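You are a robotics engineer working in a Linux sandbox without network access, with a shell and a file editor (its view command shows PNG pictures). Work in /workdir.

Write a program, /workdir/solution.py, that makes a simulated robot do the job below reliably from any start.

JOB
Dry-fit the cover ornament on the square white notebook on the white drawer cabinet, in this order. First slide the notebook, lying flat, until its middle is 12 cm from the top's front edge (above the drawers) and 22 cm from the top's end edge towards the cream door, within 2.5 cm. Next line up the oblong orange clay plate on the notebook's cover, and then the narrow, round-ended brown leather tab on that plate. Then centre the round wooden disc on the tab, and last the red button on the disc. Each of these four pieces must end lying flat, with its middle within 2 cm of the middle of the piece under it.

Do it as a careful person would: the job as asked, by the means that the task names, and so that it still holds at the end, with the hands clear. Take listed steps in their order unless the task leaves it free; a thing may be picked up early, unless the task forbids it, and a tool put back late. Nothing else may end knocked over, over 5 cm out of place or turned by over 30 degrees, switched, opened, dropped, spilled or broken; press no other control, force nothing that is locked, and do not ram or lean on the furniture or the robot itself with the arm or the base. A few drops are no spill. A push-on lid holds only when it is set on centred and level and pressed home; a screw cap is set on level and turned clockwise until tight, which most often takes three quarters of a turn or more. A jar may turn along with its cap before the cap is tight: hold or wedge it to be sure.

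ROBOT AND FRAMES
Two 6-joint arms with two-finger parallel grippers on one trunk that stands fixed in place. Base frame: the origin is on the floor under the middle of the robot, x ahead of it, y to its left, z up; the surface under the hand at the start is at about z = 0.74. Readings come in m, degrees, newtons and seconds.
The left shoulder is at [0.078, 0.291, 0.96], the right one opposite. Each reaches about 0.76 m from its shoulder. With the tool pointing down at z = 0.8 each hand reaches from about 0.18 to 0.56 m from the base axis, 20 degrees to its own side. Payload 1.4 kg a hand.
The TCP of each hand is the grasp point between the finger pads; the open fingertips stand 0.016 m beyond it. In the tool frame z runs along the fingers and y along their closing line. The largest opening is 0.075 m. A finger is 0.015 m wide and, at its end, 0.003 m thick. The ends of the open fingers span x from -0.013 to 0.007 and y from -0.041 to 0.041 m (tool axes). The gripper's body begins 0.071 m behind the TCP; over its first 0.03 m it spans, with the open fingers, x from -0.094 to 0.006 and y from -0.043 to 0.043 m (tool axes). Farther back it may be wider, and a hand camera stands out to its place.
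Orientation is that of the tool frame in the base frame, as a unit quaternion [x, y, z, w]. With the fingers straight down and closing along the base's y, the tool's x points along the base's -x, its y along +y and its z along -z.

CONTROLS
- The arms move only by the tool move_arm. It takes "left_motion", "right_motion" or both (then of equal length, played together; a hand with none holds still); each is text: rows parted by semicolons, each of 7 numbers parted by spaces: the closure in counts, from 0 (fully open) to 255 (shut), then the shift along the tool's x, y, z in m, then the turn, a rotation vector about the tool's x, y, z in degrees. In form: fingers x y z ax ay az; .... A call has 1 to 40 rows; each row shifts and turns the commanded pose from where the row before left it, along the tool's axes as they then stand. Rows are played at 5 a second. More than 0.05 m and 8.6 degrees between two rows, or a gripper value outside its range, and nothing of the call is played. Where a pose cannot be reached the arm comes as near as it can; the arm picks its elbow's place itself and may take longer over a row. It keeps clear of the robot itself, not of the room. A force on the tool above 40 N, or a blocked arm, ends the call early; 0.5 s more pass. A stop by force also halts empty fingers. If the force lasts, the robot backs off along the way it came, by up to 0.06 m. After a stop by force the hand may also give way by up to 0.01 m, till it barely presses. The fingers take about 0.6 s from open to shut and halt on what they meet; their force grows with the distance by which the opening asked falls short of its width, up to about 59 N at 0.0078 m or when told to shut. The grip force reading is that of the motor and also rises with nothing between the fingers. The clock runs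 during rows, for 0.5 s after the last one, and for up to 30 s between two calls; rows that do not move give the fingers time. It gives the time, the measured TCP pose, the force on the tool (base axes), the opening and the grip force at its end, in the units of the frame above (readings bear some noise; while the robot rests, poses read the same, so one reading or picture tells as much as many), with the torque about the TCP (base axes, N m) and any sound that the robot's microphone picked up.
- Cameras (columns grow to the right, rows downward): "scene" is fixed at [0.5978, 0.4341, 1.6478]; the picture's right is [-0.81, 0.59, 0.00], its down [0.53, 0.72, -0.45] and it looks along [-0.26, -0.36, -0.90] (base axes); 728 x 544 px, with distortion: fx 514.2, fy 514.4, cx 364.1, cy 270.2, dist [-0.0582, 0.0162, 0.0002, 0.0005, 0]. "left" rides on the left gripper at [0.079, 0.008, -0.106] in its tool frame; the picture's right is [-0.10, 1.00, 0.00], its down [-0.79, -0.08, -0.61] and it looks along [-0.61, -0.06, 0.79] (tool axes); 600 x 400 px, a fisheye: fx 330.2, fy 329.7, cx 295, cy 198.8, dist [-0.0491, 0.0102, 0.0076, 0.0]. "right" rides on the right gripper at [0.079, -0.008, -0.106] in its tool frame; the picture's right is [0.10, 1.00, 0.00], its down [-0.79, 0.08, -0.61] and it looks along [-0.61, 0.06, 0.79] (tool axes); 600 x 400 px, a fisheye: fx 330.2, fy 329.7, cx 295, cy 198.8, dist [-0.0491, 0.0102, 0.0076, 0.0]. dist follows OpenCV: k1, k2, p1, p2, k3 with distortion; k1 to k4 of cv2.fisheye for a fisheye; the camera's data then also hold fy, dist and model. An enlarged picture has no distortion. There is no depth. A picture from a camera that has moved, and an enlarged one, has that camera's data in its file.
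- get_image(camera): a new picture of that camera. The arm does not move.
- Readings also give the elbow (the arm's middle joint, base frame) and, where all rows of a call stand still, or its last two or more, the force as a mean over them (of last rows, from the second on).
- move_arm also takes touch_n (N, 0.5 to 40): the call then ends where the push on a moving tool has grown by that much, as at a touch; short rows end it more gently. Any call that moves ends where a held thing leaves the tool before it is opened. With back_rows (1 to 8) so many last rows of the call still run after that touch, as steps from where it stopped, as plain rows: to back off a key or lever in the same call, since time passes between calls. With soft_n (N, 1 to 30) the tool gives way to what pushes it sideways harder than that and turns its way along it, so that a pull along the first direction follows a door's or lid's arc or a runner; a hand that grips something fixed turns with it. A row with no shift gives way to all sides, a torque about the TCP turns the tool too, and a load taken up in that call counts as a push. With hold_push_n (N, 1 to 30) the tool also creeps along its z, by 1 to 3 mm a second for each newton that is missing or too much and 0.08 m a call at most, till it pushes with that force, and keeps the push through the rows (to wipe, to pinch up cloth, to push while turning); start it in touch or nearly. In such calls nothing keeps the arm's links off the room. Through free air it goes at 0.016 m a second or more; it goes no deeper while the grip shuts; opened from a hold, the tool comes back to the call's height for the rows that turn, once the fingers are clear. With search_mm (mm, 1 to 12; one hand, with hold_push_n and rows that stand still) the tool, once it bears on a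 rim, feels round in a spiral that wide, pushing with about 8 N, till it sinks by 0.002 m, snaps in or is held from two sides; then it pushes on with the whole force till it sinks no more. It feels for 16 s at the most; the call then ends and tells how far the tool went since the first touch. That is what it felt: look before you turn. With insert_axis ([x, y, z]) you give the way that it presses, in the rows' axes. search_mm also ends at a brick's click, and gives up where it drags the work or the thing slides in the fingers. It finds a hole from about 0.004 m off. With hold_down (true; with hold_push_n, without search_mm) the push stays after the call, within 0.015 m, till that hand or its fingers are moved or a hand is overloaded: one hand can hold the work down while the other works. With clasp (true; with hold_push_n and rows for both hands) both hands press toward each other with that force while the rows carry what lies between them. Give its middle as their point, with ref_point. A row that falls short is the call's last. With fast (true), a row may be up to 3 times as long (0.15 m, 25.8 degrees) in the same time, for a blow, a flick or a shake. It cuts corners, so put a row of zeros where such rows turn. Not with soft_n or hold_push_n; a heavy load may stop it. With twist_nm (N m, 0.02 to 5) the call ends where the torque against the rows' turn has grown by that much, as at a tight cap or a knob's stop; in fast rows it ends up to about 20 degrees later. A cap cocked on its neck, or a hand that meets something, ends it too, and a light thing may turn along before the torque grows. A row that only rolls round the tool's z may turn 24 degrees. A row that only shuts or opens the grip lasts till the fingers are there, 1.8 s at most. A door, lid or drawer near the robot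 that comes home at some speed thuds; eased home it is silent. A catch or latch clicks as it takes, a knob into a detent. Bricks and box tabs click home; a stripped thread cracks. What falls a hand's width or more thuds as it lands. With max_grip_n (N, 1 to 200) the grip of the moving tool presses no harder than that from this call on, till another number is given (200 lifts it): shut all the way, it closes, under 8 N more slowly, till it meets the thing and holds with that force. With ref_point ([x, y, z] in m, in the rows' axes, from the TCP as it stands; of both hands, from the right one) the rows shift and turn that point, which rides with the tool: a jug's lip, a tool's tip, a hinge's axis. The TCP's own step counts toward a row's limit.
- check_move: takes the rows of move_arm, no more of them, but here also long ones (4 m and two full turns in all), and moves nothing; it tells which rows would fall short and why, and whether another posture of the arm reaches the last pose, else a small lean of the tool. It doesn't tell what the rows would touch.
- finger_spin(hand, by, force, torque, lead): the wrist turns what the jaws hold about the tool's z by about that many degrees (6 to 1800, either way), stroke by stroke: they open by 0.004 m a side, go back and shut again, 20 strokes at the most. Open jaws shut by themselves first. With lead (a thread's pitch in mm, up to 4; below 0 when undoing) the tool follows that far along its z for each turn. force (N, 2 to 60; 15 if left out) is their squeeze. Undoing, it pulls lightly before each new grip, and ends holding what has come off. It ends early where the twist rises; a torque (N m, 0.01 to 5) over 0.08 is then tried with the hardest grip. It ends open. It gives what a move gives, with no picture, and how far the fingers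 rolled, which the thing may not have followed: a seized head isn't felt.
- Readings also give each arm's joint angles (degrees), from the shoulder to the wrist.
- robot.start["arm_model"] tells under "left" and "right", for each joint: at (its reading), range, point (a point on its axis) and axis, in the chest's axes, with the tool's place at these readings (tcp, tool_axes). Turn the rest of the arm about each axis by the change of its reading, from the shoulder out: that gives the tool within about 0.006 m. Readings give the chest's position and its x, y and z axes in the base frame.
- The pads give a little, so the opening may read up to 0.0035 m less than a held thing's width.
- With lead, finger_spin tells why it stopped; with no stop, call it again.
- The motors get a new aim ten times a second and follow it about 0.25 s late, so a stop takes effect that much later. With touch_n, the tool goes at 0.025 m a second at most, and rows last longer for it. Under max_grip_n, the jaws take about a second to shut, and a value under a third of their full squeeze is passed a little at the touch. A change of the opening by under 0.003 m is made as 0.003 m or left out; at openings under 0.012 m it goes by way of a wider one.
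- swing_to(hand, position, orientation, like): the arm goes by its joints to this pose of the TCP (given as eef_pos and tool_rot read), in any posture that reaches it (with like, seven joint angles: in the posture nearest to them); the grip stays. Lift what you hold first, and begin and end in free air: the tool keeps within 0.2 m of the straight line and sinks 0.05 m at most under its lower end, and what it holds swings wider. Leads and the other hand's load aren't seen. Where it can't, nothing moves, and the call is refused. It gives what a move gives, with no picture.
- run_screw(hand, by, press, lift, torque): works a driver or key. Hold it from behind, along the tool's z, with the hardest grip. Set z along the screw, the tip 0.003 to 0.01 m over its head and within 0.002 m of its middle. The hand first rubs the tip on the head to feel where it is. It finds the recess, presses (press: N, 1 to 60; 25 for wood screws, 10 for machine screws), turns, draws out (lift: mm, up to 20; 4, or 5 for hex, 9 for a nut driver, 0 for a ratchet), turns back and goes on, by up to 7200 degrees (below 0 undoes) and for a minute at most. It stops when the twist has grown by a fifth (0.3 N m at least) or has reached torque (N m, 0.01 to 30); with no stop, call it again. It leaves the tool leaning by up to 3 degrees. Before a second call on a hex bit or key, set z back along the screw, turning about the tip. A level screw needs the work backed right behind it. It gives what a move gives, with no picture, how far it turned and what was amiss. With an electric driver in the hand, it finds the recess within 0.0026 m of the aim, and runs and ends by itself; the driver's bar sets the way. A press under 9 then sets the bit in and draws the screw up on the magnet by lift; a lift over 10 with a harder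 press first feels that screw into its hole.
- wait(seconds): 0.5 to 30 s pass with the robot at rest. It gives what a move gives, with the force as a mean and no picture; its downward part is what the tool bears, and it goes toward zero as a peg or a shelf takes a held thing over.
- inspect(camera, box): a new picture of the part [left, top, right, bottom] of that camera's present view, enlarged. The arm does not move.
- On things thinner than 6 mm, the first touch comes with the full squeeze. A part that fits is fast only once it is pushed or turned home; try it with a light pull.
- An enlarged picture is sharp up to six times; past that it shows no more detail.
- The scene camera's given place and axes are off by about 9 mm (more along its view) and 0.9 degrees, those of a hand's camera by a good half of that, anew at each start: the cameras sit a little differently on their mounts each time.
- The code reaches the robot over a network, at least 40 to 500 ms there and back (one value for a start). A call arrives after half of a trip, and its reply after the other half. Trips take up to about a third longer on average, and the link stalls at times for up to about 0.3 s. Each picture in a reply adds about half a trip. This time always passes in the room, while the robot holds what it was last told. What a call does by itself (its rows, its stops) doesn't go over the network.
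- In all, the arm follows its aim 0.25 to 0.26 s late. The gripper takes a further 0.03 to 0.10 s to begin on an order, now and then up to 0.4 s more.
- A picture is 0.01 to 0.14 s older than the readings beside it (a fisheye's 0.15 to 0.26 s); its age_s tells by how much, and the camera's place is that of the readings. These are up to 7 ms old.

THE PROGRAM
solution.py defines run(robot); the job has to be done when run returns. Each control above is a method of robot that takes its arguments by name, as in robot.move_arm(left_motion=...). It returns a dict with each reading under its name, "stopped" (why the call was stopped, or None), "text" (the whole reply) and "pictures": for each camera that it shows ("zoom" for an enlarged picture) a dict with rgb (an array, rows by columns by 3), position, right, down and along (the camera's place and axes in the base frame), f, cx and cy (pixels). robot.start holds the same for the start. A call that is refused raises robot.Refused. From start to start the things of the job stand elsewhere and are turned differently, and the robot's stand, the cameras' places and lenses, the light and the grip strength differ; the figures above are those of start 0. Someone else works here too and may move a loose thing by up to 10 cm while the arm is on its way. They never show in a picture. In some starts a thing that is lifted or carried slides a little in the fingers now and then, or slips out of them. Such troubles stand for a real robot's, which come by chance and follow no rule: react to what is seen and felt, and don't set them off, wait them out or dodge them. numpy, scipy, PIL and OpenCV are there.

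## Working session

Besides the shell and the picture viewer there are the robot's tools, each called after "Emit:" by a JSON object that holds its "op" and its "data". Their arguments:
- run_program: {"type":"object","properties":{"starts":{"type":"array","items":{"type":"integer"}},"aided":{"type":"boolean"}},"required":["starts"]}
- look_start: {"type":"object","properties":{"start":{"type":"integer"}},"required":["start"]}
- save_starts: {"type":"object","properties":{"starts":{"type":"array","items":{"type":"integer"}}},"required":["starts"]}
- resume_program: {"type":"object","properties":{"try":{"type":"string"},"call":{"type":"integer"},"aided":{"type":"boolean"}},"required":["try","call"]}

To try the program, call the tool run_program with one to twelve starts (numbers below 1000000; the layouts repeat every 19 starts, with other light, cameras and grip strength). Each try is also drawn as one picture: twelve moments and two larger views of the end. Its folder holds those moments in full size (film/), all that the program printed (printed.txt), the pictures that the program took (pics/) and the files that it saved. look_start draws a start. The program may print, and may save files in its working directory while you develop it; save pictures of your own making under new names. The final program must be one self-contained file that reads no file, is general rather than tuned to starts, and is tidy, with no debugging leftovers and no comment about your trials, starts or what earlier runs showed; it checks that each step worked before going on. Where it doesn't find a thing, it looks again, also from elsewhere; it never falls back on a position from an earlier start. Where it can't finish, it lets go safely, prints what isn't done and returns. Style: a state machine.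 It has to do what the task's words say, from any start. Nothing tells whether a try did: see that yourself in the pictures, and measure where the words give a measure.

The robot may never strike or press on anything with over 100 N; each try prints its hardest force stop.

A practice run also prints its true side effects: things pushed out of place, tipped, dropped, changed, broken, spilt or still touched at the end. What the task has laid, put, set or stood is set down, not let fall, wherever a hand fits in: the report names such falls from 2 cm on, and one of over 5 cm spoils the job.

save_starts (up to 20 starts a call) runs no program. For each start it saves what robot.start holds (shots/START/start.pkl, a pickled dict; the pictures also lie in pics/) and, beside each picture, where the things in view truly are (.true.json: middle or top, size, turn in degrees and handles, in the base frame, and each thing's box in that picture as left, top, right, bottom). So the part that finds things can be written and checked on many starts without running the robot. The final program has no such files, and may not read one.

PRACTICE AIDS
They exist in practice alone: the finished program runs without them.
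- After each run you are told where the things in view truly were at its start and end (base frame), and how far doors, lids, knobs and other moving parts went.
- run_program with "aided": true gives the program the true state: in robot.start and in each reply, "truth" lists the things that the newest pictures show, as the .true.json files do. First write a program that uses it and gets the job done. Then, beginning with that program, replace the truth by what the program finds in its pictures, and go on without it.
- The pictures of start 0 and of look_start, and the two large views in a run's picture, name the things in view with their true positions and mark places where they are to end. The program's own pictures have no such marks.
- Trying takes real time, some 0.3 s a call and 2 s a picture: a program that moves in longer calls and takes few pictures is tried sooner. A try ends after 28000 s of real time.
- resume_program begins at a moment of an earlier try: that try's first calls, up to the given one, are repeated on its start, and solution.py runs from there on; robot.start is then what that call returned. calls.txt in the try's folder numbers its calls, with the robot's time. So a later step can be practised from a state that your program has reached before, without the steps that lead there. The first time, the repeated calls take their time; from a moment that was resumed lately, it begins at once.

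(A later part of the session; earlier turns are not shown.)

View /tmp/m0.png

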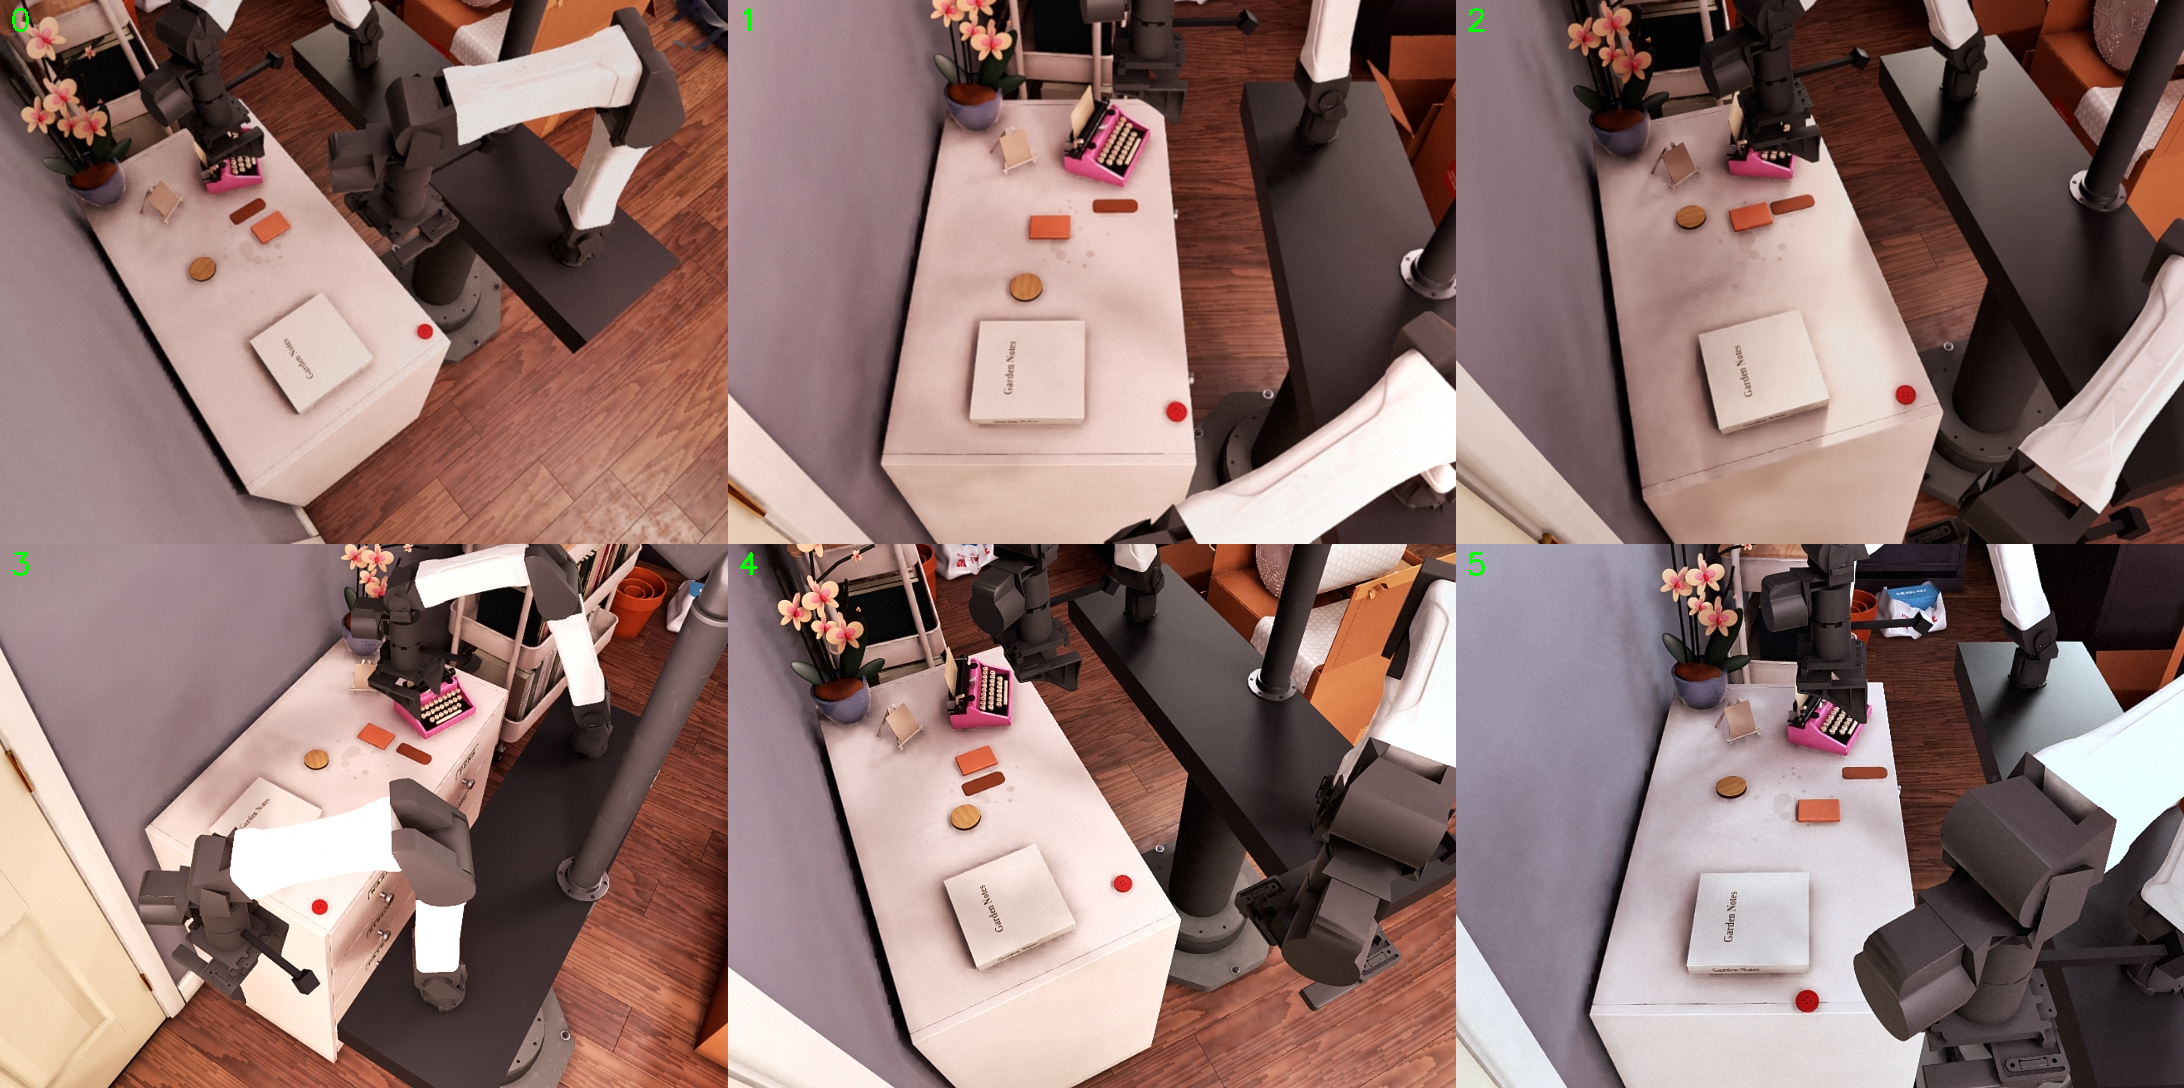

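View /tmp/m1.png

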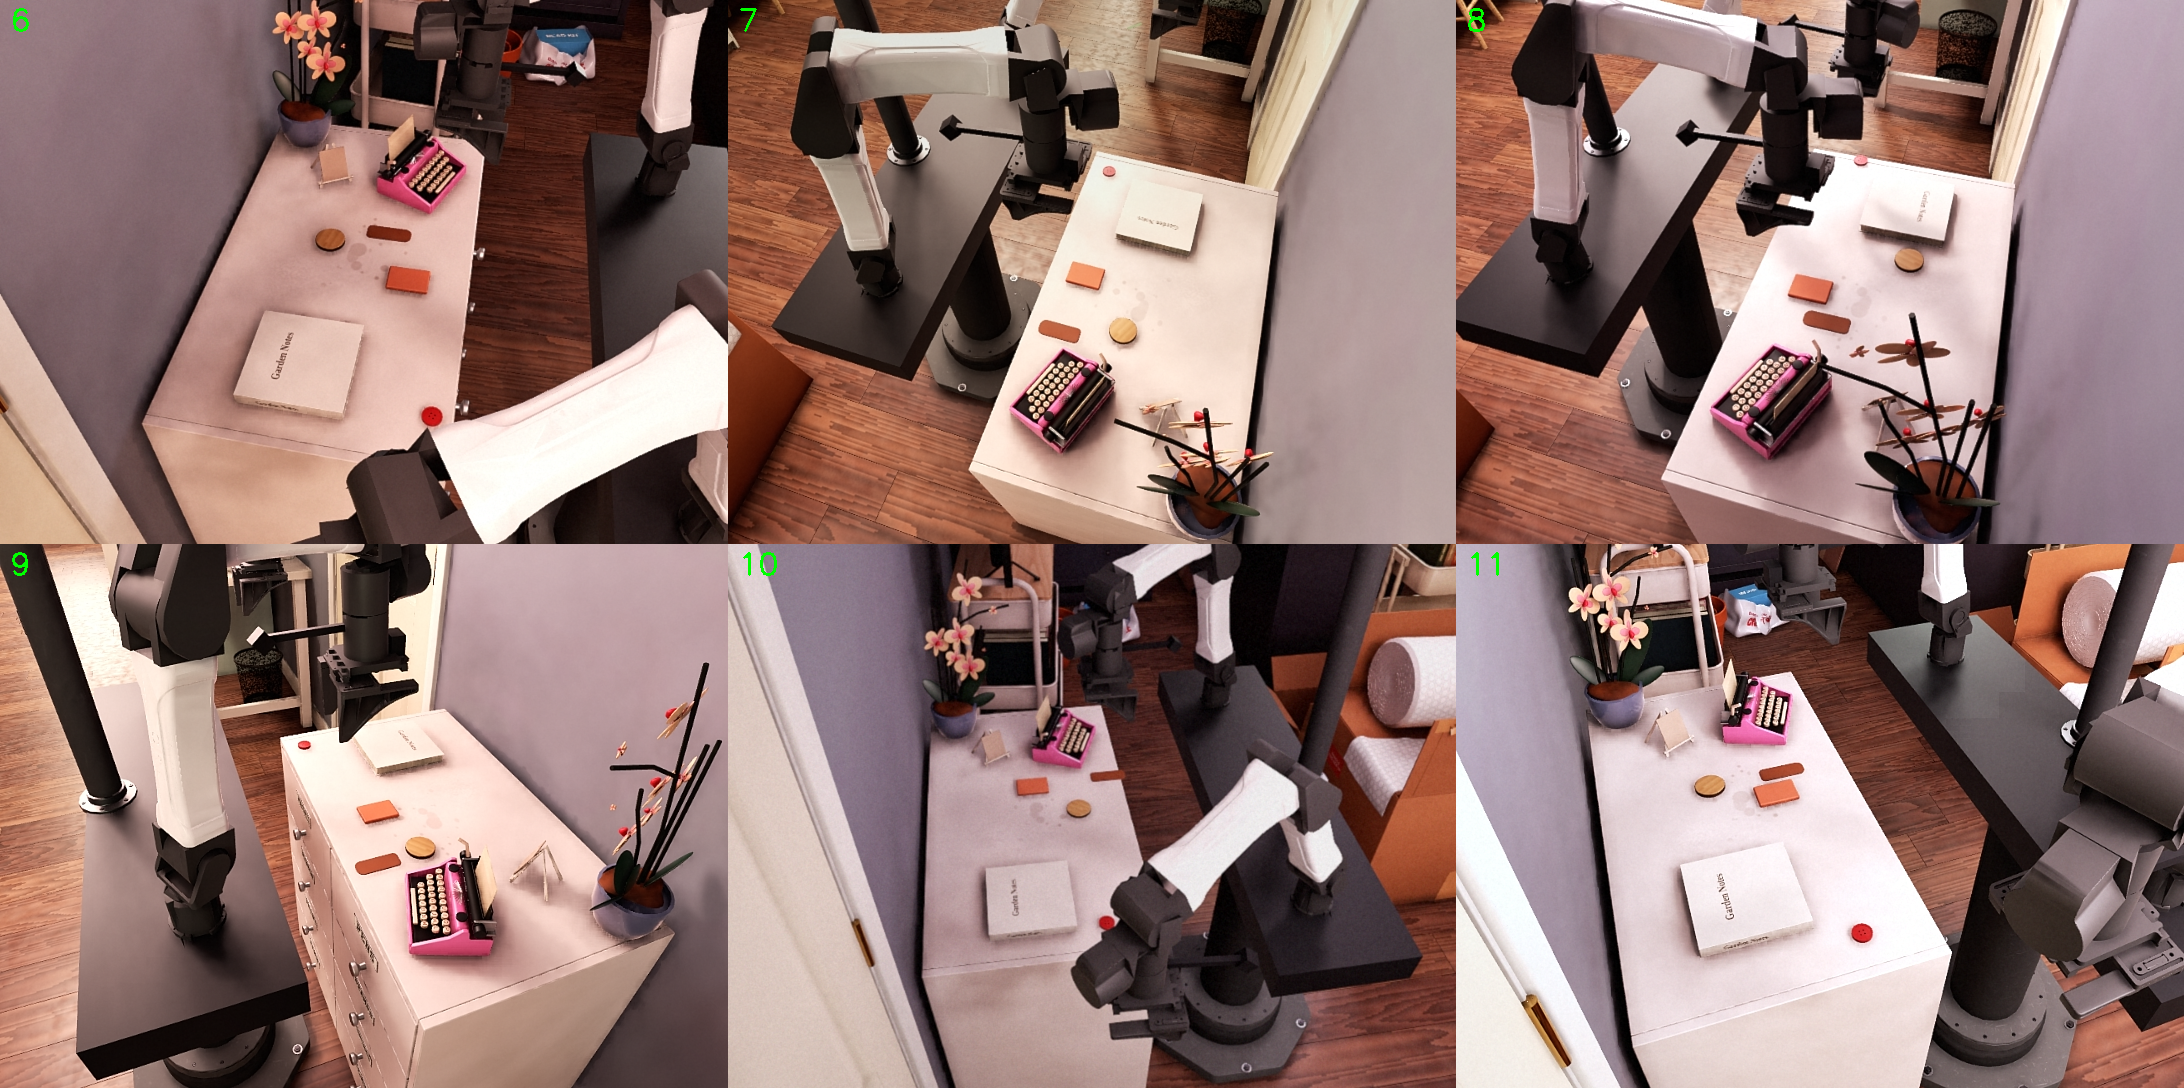

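View /tmp/m2.png

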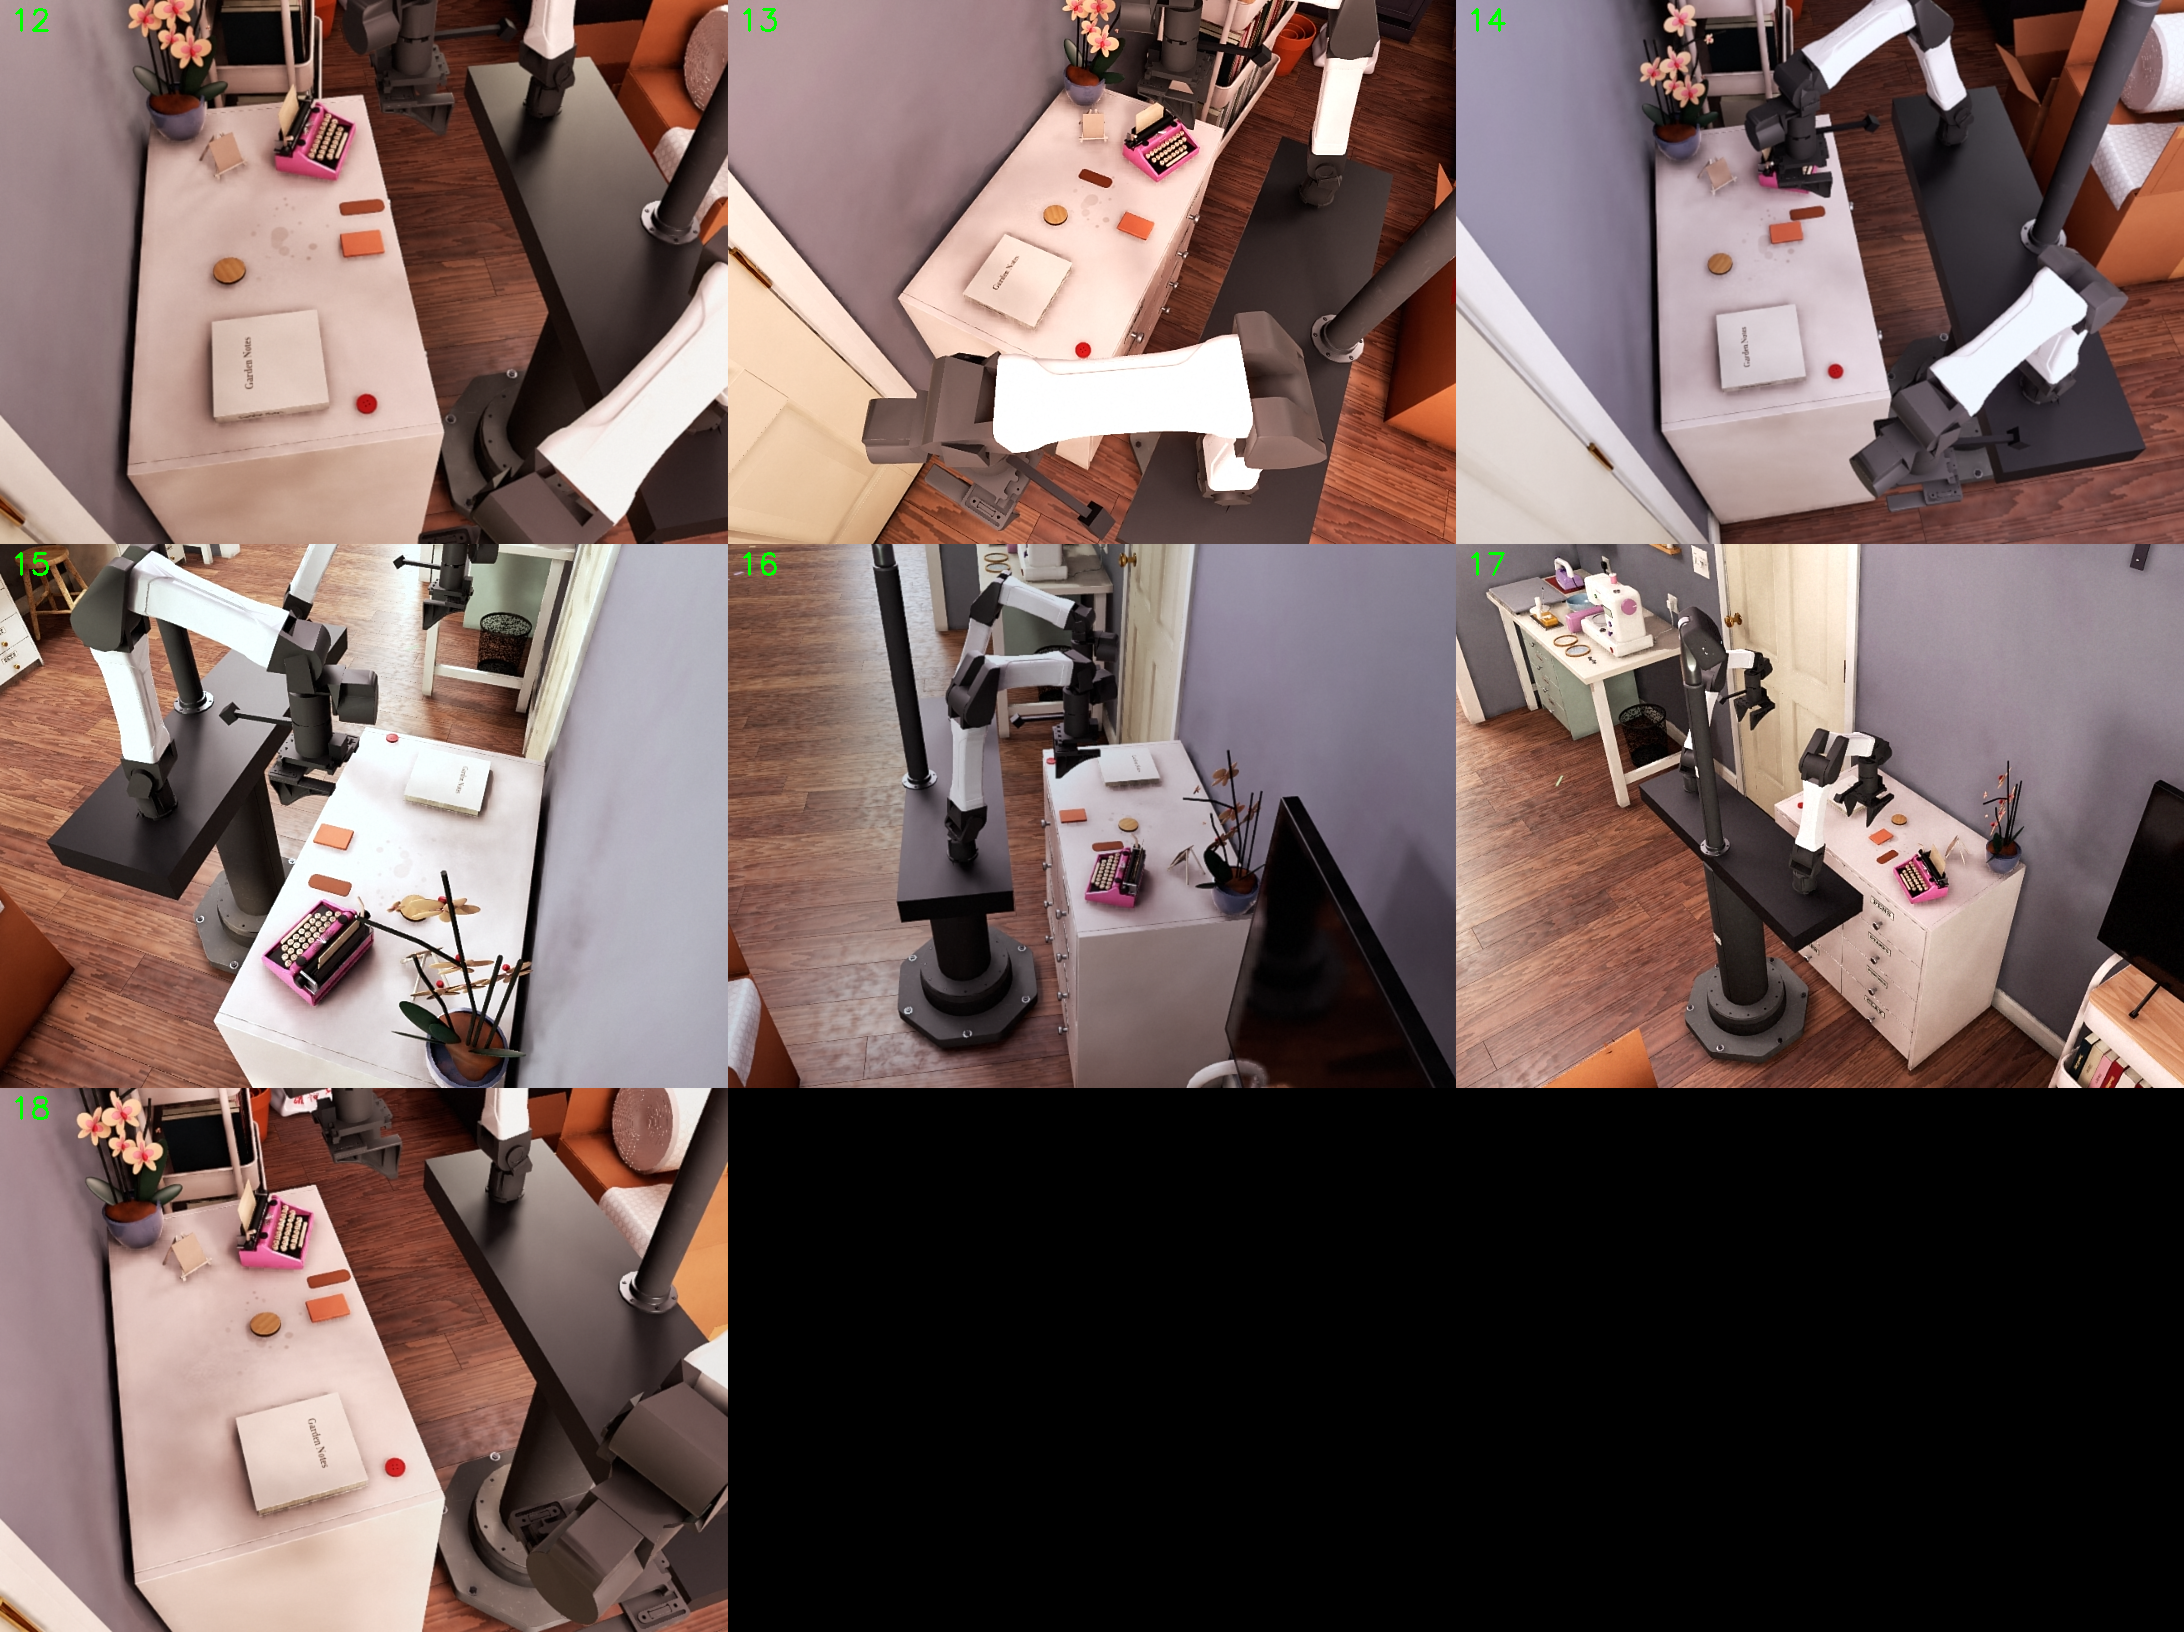

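```bash
cd /workdir; python3 -c "
import json,pickle,numpy as np
np.set_printoptions(precision=3,suppress=True)
for s in range(19):
    T={}
    for c in ['scene','left','right']:
        for t in json.load(open(f'shots/{s}/pics/000_{c}.true.json'))['things']:
            T.setdefault(t['name'],t)
    d=pickle.load(open(f'shots/{s}/start.pkl','rb'))
    p=d['pictures']['scene']
    print('---',s,'L',d['left_eef_pos'],'R',d['right_eef_pos'],'cam',p['position'],p['f'], d['chest position'], d['pictures']['left']['f'])
    o=[]
    for n,t in T.items():
        if 'key' in n: continue
        o.append(f\"{n.split()[-1]} {t.get('centre',t.get('top'))} {t.get('yaw')}\"+(str(t['size']) if s<2 else ''))
    print('   ','; '.join(o))
"
python3 -c "
import json
S={}
for s in range(19):
    for c in ['scene','left','right']:
        for t in json.load(open(f'/workdir/shots/{s}/pics/000_{c}.true.json'))['things']:
            if 'size' in t: S.setdefault(t['name'],set()).add(tuple(t['size']))
print(S)"
```

```text
--- 0 L [0.2957, 0.1565, 0.9936] R [0.3933, -0.2061, 0.9166] cam [0.598 0.434 1.648] 514.2 [-0.0002, 0.0, 0.9603] 330.2
    notebook [0.512, 0.142, 0.75] -180.0[0.16, 0.16, 0.02]; top [0.512, -0.1, 0.74] -90.0[0.72, 0.395]; slab [0.43, -0.127, 0.744] 180.0[0.07, 0.05, 0.008]; tab [0.446, -0.191, 0.741] 180.0[0.08, 0.032, 0.002]; blank [0.589, -0.128, 0.744] -160.0[0.052, 0.049, 0.008]; button [0.323, 0.236, 0.742] 127.0[0.03, 0.03, 0.005]
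--- 1 L [0.3586, 0.482, 0.9483] R [0.3143, -0.2373, 0.9829] cam [0.424 0.591 1.649] 687.8 [0.0002, -0.0002, 0.9601] 330.2
    notebook [0.53, 0.09, 0.75] 180.0[0.16, 0.16, 0.02]; top [0.512, -0.15, 0.74] -90.0[0.72, 0.395]; slab [0.511, -0.189, 0.744] 180.0[0.07, 0.05, 0.008]; tab [0.398, -0.239, 0.741] 180.0[0.08, 0.032, 0.002]; blank [0.545, -0.063, 0.744] -95.0[0.052, 0.049, 0.008]; button [0.319, 0.154, 0.742] -37.0[0.03, 0.03, 0.005]
--- 2 L [0.3604, 0.4886, 0.9129] R [0.3724, -0.1885, 0.9169] cam [0.577 0.586 1.64 ] 675.3 [-0.0, -0.0002, 0.9602] 330.2
    notebook [0.53, 0.09, 0.75] 180.0; top [0.512, -0.15, 0.74] -90.0; slab [0.477, -0.212, 0.744] 180.0; tab [0.398, -0.221, 0.741] 180.0; blank [0.578, -0.243, 0.744] 177.0; button [0.34, 0.189, 0.742] -107.0
--- 3 L [0.2718, 0.4531, 0.9525] R [0.3577, -0.1669, 0.9165] cam [-0.05   0.715  1.861] 687.8 [-0.0001, -0.0002, 0.9599] 330.2
    notebook [0.53, 0.14, 0.75] 180.0; top [0.512, -0.1, 0.74] -90.0; slab [0.476, -0.181, 0.744] 180.0; tab [0.381, -0.184, 0.741] 180.0; blank [0.546, -0.053, 0.744] 137.0; button [0.337, 0.235, 0.742] 146.0
--- 4 L [0.2589, 0.4633, 1.0004] R [0.3153, -0.1059, 0.9538] cam [0.584 0.602 1.592] 590.8 [0.0001, 0.0, 0.96] 330.2
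    notebook [0.53, 0.14, 0.75] 180.0; top [0.512, -0.1, 0.74] -90.0; slab [0.475, -0.174, 0.744] 180.0; tab [0.481, -0.117, 0.741] 180.0; blank [0.536, -0.056, 0.744] -81.0; button [0.35, 0.184, 0.742] 4.0
--- 5 L [0.2688, 0.4511, 0.9905] R [0.366, -0.1473, 0.9171] cam [0.437 0.692 1.499] 662.6 [-0.0001, -0.0, 0.96] 330.2
    notebook [0.53, 0.14, 0.75] 180.0; top [0.512, -0.1, 0.74] -90.0; slab [0.434, -0.088, 0.744] 180.0; tab [0.352, -0.186, 0.741] 180.0; blank [0.584, -0.149, 0.744] 29.0; button [0.452, 0.264, 0.742] 41.0
--- 6 L [0.3549, 0.4848, 0.9407] R [0.3362, -0.2064, 0.9772] cam [0.374 0.656 1.595] 687.8 [0.0002, 0.0001, 0.9601] 330.2
    notebook [0.58, 0.09, 0.75] 180.0; top [0.562, -0.15, 0.74] -90.0; slab [0.448, -0.111, 0.744] 180.0; tab [0.498, -0.218, 0.741] 180.0; blank [0.597, -0.18, 0.744] -102.0; button [0.377, 0.142, 0.742] 159.0; bar [0.413, -0.354, 0.762] None
--- 7 L [0.3677, 0.4678, 0.9453] R [0.2878, -0.1673, 1.0183] cam [ 0.536 -0.631  1.625] 513.9 [0.0001, -0.0, 0.96] 330.2
    notebook [0.484, 0.071, 0.75] 90.0; top [0.512, -0.15, 0.74] -90.0; slab [0.373, -0.117, 0.744] 180.0; tab [0.361, -0.248, 0.741] 180.0; blank [0.476, -0.214, 0.744] 62.0; button [0.343, 0.171, 0.742] -163.0; bar [0.363, -0.354, 0.762] None
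--- 8 L [0.3538, 0.1772, 0.9173] R [0.3443, -0.1926, 0.9611] cam [ 0.61  -0.757  1.544] 587.9 [0.0001, -0.0001, 0.96] 330.2
    notebook [0.53, 0.09, 0.75] 180.0; top [0.512, -0.15, 0.74] -90.0; slab [0.403, -0.151, 0.744] 180.0; tab [0.448, -0.209, 0.741] 180.0; blank [0.556, -0.04, 0.744] 159.0; button [0.406, 0.212, 0.742] 71.0
--- 9 L [0.2721, 0.4492, 1.0009] R [0.2906, -0.1637, 1.0228] cam [ 0.093 -0.744  1.365] 511.7 [0.0, 0.0, 0.96] 330.2
    notebook [0.53, 0.14, 0.75] 180.0; top [0.512, -0.1, 0.74] -90.0; slab [0.406, -0.055, 0.744] 180.0; tab [0.354, -0.183, 0.741] 180.0; blank [0.439, -0.174, 0.744] 127.0; button [0.34, 0.223, 0.742] 56.0
--- 10 L [0.3506, 0.5011, 0.9137] R [0.3007, -0.1445, 0.9768] cam [0.552 0.962 1.771] 687.8 [0.0, -0.0002, 0.9598] 330.2
    notebook [0.53, 0.14, 0.75] 180.0; top [0.512, -0.1, 0.74] -90.0; slab [0.498, -0.185, 0.744] 180.0; tab [0.325, -0.201, 0.741] 180.0; blank [0.405, -0.099, 0.744] -36.0; button [0.394, 0.21, 0.742] -92.0; bar [0.363, -0.304, 0.762] None
--- 11 L [0.2815, 0.4348, 1.0096] R [0.3221, -0.2278, 1.0048] cam [0.629 0.658 1.502] 660.6 [-0.0001, -0.0, 0.96] 330.2
    notebook [0.543, 0.05, 0.75] 179.0; top [0.512, -0.15, 0.74] -90.0; slab [0.436, -0.157, 0.744] 180.0; tab [0.41, -0.212, 0.741] 180.0; blank [0.54, -0.211, 0.744] -149.0; button [0.403, 0.162, 0.742] -87.0
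--- 12 L [0.351, 0.4927, 0.9174] R [0.2916, -0.1626, 0.9808] cam [0.523 0.629 1.629] 687.8 [0.0, -0.0001, 0.9599] 330.2
    notebook [0.58, 0.09, 0.75] 180.0; top [0.562, -0.15, 0.74] -90.0; slab [0.409, -0.125, 0.744] 180.0; tab [0.396, -0.211, 0.741] 180.0; blank [0.632, -0.098, 0.744] 114.0; button [0.447, 0.172, 0.742] 110.0; bar [0.413, -0.354, 0.762] None
--- 13 L [0.2814, 0.4339, 0.9964] R [0.3212, -0.2304, 1.0201] cam [0.192 0.513 1.633] 511.0 [-0.0, 0.0, 0.9599] 330.2
    notebook [0.53, 0.09, 0.75] 180.0; top [0.512, -0.15, 0.74] -90.0; slab [0.376, -0.145, 0.744] 180.0; tab [0.514, -0.23, 0.741] 180.0; blank [0.545, -0.092, 0.744] -49.0; button [0.349, 0.164, 0.742] 150.0
--- 14 L [0.2768, 0.4425, 0.961] R [0.3616, -0.1563, 0.9429] cam [0.477 0.717 1.958] 687.8 [0.0001, 0.0, 0.9599] 330.2
    notebook [0.53, 0.09, 0.75] 180.0; top [0.512, -0.15, 0.74] -90.0; slab [0.446, -0.182, 0.744] 180.0; tab [0.392, -0.229, 0.741] 180.0; blank [0.595, -0.123, 0.744] 49.0; button [0.392, 0.162, 0.742] -71.0
--- 15 L [0.3811, 0.436, 0.9176] R [0.3103, -0.2449, 0.9391] cam [ 0.614 -0.78   1.521] 515.7 [-0.0, 0.0, 0.9599] 330.2
    notebook [0.53, 0.04, 0.75] 180.0; top [0.512, -0.2, 0.74] -90.0; slab [0.346, -0.181, 0.744] 180.0; tab [0.378, -0.29, 0.741] 180.0; blank [0.539, -0.293, 0.744] -98.0; button [0.372, 0.152, 0.742] -70.0; bar [0.363, -0.404, 0.762] None
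--- 16 L [0.3562, 0.1731, 0.9532] R [0.291, -0.1638, 0.9906] cam [ 0.154 -1.454  1.88 ] 687.8 [0.0001, -0.0, 0.96] 330.2
    notebook [0.53, 0.14, 0.75] 180.0; top [0.512, -0.1, 0.74] -90.0; slab [0.343, -0.058, 0.744] 180.0; tab [0.414, -0.189, 0.741] 180.0; blank [0.482, -0.116, 0.744] 29.0; button [0.315, 0.21, 0.742] 154.0; bar [0.363, -0.304, 0.762] None
--- 17 L [0.3774, 0.4563, 0.916] R [0.3296, -0.2174, 0.9162] cam [-0.768 -1.397  2.223] 687.8 [-0.0, -0.0001, 0.9599] 330.2
    notebook [0.53, 0.04, 0.75] 180.0; top [0.512, -0.2, 0.74] -90.0; slab [0.465, -0.189, 0.744] 180.0; tab [0.415, -0.272, 0.741] 180.0; blank [0.573, -0.163, 0.744] 35.0; button [0.366, 0.111, 0.742] -43.0
--- 18 L [0.2944, 0.4158, 0.992] R [0.2981, -0.2601, 1.0039] cam [0.568 0.581 1.597] 668.6 [0.0, -0.0, 0.96] 330.2
    notebook [0.526, 0.051, 0.75] 1.0; top [0.562, -0.2, 0.74] -90.0; slab [0.413, -0.222, 0.744] 180.0; tab [0.392, -0.295, 0.741] 180.0; blank [0.525, -0.216, 0.744] -145.0; button [0.4, 0.114, 0.742] 171.0; bar [0.413, -0.404, 0.762] None
{'notebook': {(0.16, 0.16, 0.02)}, 'side cabinet top': {(0.72, 0.395)}, 'polymer clay slab': {(0.07, 0.05, 0.008)}, 'stiff leather tab': {(0.08, 0.032, 0.002)}, 'wooden magnet blank': {(0.052, 0.049, 0.008)}, 'coat button': {(0.03, 0.03, 0.005)}}
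```

```bash
cd /workdir; python3 - <<'E'
import cv2,numpy as np
ims=[]
for s in [1,3,5,8,10,12,15,17]:
    for c in ['right','left']:
        i=cv2.imread(f'/workdir/shots/{s}/pics/000_{c}.png'); cv2.putText(i,f'{s}{c[0]}',(10,30),0,1,(0,255,0),2); ims.append(cv2.resize(i,None,fx=.8,fy=.8,interpolation=cv2.INTER_AREA))
cv2.imwrite('/tmp/m0.png',np.vstack([np.hstack(ims[i:i+4]) for i in range(0,len(ims),4)]))
E
cat shots/0/pics/000_right.true.json | head -c 1500
```

```text
{"time_s": 0.0, "things": [{"name": "notebook", "centre": [0.512, 0.142, 0.75], "size": [0.16, 0.16, 0.02], "yaw": -180.0, "tilt": 0, "foot_top_z": [0.74, 0.76], "box": [455, 143, 578, 257]}, {"name": "side cabinet top", "top": [0.512, -0.1, 0.74], "size": [0.72, 0.395], "yaw": -90.0}, {"name": "polymer clay slab", "centre": [0.43, -0.127, 0.744], "size": [0.07, 0.05, 0.008], "yaw": 180.0, "tilt": 0, "foot_top_z": [0.74, 0.748], "box": [331, 82, 399, 154]}, {"name": "stiff leather tab", "centre": [0.446, -0.191, 0.741], "size": [0.08, 0.032, 0.002], "yaw": 180.0, "tilt": 0, "foot_top_z": [0.74, 0.742], "box": [276, 86, 317, 161]}, {"name": "wooden magnet blank", "centre": [0.589, -0.128, 0.744], "size": [0.052, 0.049, 0.008], "yaw": -160.0, "tilt": 0, "foot_top_z": [0.74, 0.748], "box": [310, 219, 353, 253]}, {"name": "coat button", "centre": [0.323, 0.236, 0.742], "size": [0.03, 0.03, 0.005], "yaw": 127.0, "tilt": 0, "foot_top_z": [0.74, 0.745], "box": [597, 90, 617, 119]}, {"name": "typewriter q key", "centre": [0.423, -0.267, 0.778], "handles": [[0.423, -0.267, 0.781]], "moves": "slides", "axis": [0.0, 0.0, -1.0], "now": -0.0, "shut_open": [0.0, 0.003], "box": [205, 107, 218, 120]}, {"name": "typewriter a key", "centre": [0.408, -0.267, 0.772], "handles": [[0.408, -0.267, 0.775]], "moves": "slides",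 "axis": [0.0, 0.0, -1.0], "now": -0.0, "shut_open": [0.0, 0.003], "box": [206, 87, 219, 101]}, {"name": "typewriter w key", "centre": [0.419, -0.278, 0.778], "handles": [[0.419
```

View /tmp/m0.png

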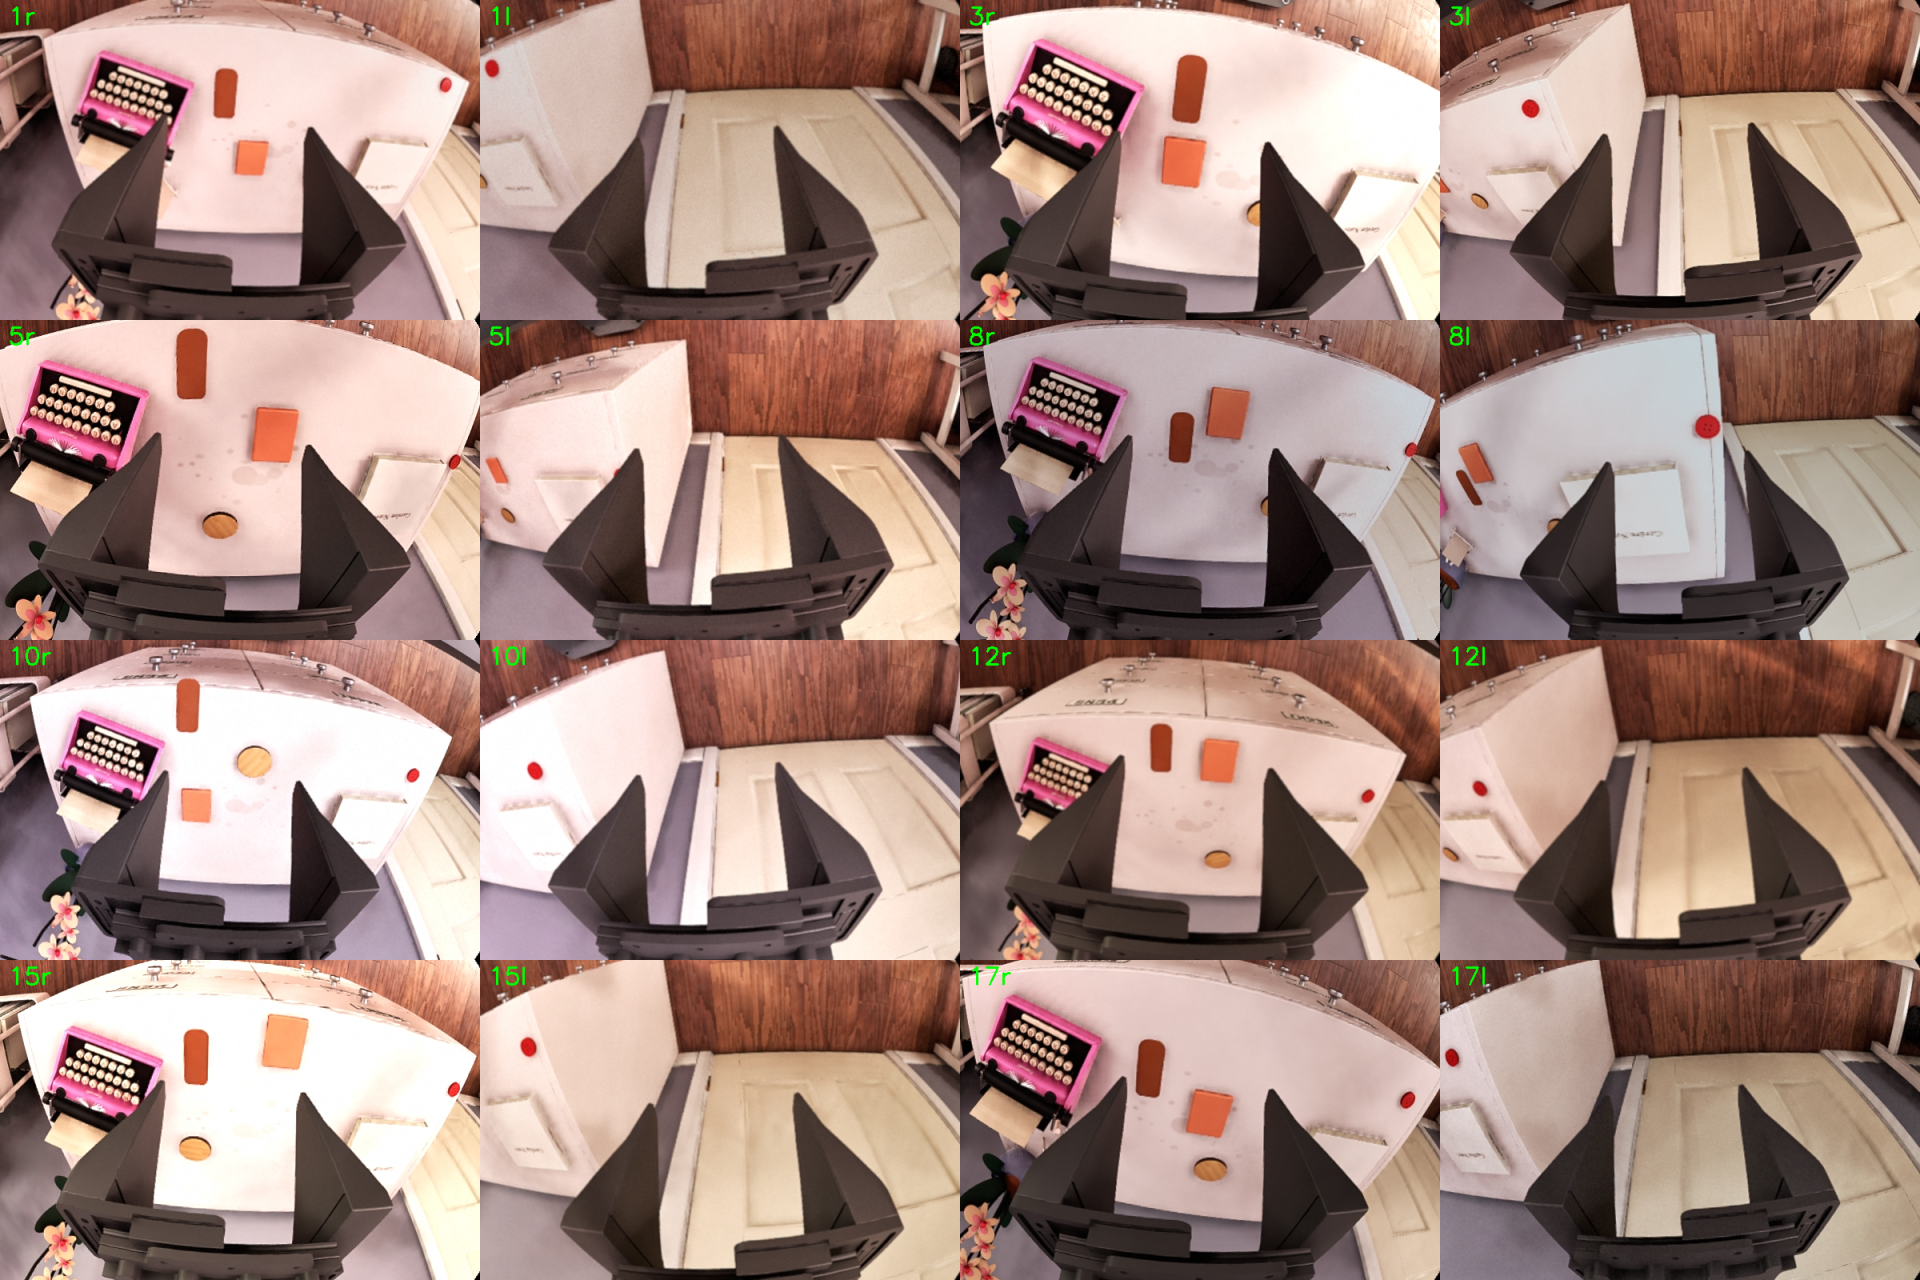

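Emit:
{"op": "look_start", "data": {"start": 18}}

```text
t: 0.0
left_eef_pos: [0.2944, 0.4158, 0.992]
left_tool_rot: [-0.002, 1.0, 0.006, 0.0]
left_contact_force: [-0.5, -0.3, 0.2]
left_torque: [0.02, -0.02, 0.0]
left_finger_gap: 0.075
left_finger_force: 0.1
left_joint angles: [-22.3, 6.2, 0.0, 95.4, 78.2, 90.6, -22.0]
left_elbow: [0.105, 0.3181, 1.2219]
right_eef_pos: [0.2981, -0.2601, 1.0039]
right_tool_rot: [0.001, 1.0, 0.004, 0.005]
right_contact_force: [0.7, -0.2, 0.0]
right_torque: [0.01, -0.05, 0.01]
right_finger_gap: 0.075
right_finger_force: 0.0
right_joint angles: [7.9, 2.4, 0.0, 96.6, 80.4, 89.7, 8.0]
right_elbow: [0.0911, -0.296, 1.224]
chest position: [0.0, -0.0, 0.96]
chest axes: [[1.0, -0.0004, 0.0], [0.0004, 1.0, 0.0], [0.0, 0.0, 1.0]]
pictures: runs/002_start18/pics/000_scene.png, runs/002_start18/pics/000_right.png, runs/002_start18/pics/000_left.png
```

View /workdir/runs/002_start18/pics/000_scene.png

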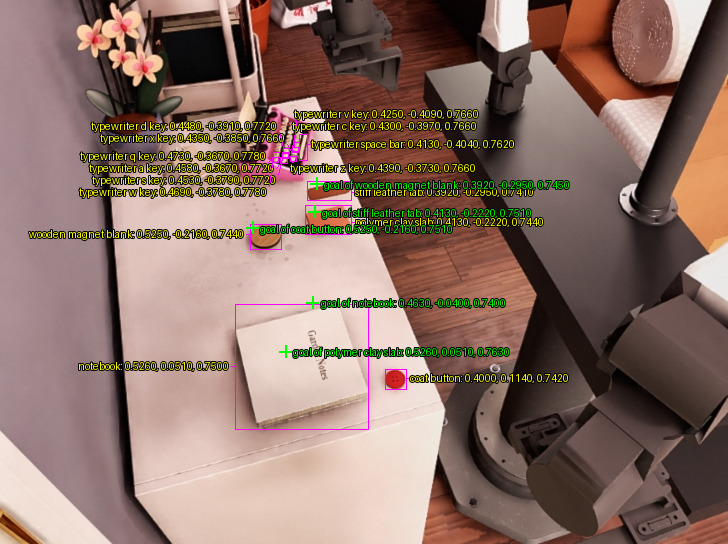

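```bash
mkdir -p /workdir/dev && cd /workdir/dev && cat > kin.py <<'E'
import numpy as np
from scipy.spatial.transform import Rotation as Rot
def rot(v): return Rot.from_rotvec(v).as_matrix()
class Kin:
    def __init__(s,start,side):
        m=start['arm_model'][side]; keep=[0,1,3,4,5,6]
        s.at=np.radians(np.array(m['at'])[keep]); s.rng=np.radians(np.array(m['range'])[keep])
        C=np.array(start['chest axes']).T; c=np.array(start['chest position'])
        s.pt=np.array(m['point'])[keep]@C.T+c; ax=np.array(m['axis'])[keep]@C.T; s.ax=ax/np.linalg.norm(ax,axis=1)[:,None]
        s.p0=C@np.array(m['tcp'])+c; s.R0=Rot.from_matrix(C@np.array(m['tool_axes']).T).as_matrix()
    def fk(s,q):
        R=np.eye(3);t=np.zeros(3);P=[];A=[]
        for i in range(6):
            P.append(R@s.pt[i]+t);A.append(R@s.ax[i])
            r=rot(s.ax[i]*(q[i]-s.at[i])); t=t+R@(s.pt[i]-r@s.pt[i]); R=R@r
        return R@s.p0+t,R@s.R0,np.array(P),np.array(A)
    def ik(s,p,R,q=None):
        q=s.at.copy() if q is None else q.copy()
        for it in range(60):
            pp,RR,P,A=s.fk(q); e=np.r_[p-pp,0.3*Rot.from_matrix(R@RR.T).as_rotvec()]
            if np.linalg.norm(e)<1e-4: break
            J=np.vstack([np.cross(A,pp-P).T,0.3*A.T])
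            d=np.linalg.solve(J.T@J+1e-4*np.eye(6),J.T@e); d*=min(1,0.4/np.abs(d).max())
            q=np.clip(q+d,s.rng[:,0],s.rng[:,1])
        return q,np.linalg.norm(e)
DOWN=np.diag([-1.,1,-1])
def tool(yaw,tilt,roll=0):
    return rot([0,0,np.radians(yaw)])@rot([np.radians(roll),0,0])@rot([0,-np.radians(tilt),0])@DOWN
E
python3 - <<'E'
import pickle,sys
sys.path.insert(0,'/workdir/dev')
from kin import *
np.set_printoptions(precision=1,suppress=True,linewidth=200)
d=pickle.load(open('/workdir/shots/0/start.pkl','rb'))
print(tool(0,20)[:,2]*10)
for side,pts in [('right',[(.325,-.2),(.35,-.06),(.43,-.127),(.514,-.23),(.51,-.189),(.589,-.128),(.632,-.098),(.556,-.04),(.413,.06),(.463,.06),(.463,.01),(.413,-.04)]),('left',[(.315,.21),(.45,.264),(.53,.04),(.58,.09),(.58,.14),(.413,.06),(.463,-.04),(.556,-.04),(.632,-.098)])]:
    K=Kin(d,side)
    for x,y in pts:
        o=[]
        for tilt in [0,10,20,30,40]:
            r=[]
            for z in [.756,.83]:
                q,e=K.ik(np.array([x,y,z]),tool(0,tilt)); r.append('%3.0f'%np.degrees(q[2]) if e<1e-3 else ' - ')
            o.append(f't{tilt}:'+'/'.join(r))
        print(side,x,y,'  '.join(o))
    print(np.degrees(K.ik(np.array([.43,-.127 if side=='right' else .127,.756]),tool(0,0))[0]))
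E
```

```text
[ 3.4  0.  -9.4]
right 0.325 -0.2 t0:121/116  t10:131/126  t20:141/136  t30:151/145  t40:159/154
right 0.35 -0.06 t0: 95/ 90  t10:105/100  t20:115/110  t30:124/119  t40:131/128
right 0.43 -0.127 t0: 81/ 76  t10: 95/ 90  t20:107/103  t30:118/114  t40:128/125
right 0.514 -0.23 t0: 54/ 46  t10: 76/ 70  t20: 92/ 87  t30:106/101  t40:117/114
right 0.51 -0.189 t0: 52/ 44  t10: 74/ 68  t20: 90/ 85  t30:104/100  t40:115/112
right 0.589 -0.128 t0: - / -   t10: - / -   t20: 43/ 32  t30: 68/ 63  t40: 84/ 81
right 0.632 -0.098 t0: - / -   t10: - / -   t20: - / -   t30: 31/ -   t40: 61/ 57
right 0.556 -0.04 t0: - / -   t10: - / -   t20: 37/ 16  t30: 63/ 58  t40: 79/ 76
right 0.413 0.06 t0: 14/ -   t10: 52/ 44  t20: 69/ 63  t30: 81/ 77  t40: 91/ 88
right 0.463 0.06 t0: - / -   t10: - / -   t20: 49/ 40  t30: 67/ 62  t40: 80/ 76
right 0.463 0.01 t0: - / -   t10: 49/ 40  t20: 69/ 63  t30: 83/ 78  t40: 94/ 91
right 0.413 -0.04 t0: 70/ 64  t10: 84/ 79  t20: 96/ 92  t30:107/103  t40:116/113
[22.7 52.5 80.8 46.6 90.  22.7]
left 0.315 0.21 t0:124/119  t10:135/129  t20:145/139  t30:154/148  t40:163/157
left 0.45 0.264 t0: 86/ 81  t10:100/ 96  t20:113/109  t30:125/121  t40:135/132
left 0.53 0.04 t0: - / -   t10: - / -   t20: 55/ 47  t30: 74/ 69  t40: 88/ 85
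left 0.58 0.09 t0: - / -   t10: - / -   t20: 39/ 22  t30: 65/ 60  t40: 81/ 78
left 0.58 0.14 t0: - / -   t10: - / -   t20: 53/ 45  t30: 74/ 69  t40: 89/ 86
left 0.413 0.06 t0: 75/ 69  t10: 89/ 83  t20:101/ 96  t30:111/107  t40:120/117
left 0.463 -0.04 t0: - / -   t10: 32/ -   t20: 58/ 51  t30: 74/ 69  t40: 86/ 83
left 0.556 -0.04 t0: - / -   t10: - / -   t20: - / -   t30: 23/ -   t40: 56/ 51
left 0.632 -0.098 t0: - / -   t10: - / -   t20: - / -   t30: - / -   t40: - / - 
[22.6 52.5 80.9 46.6 90.  22.7]
```

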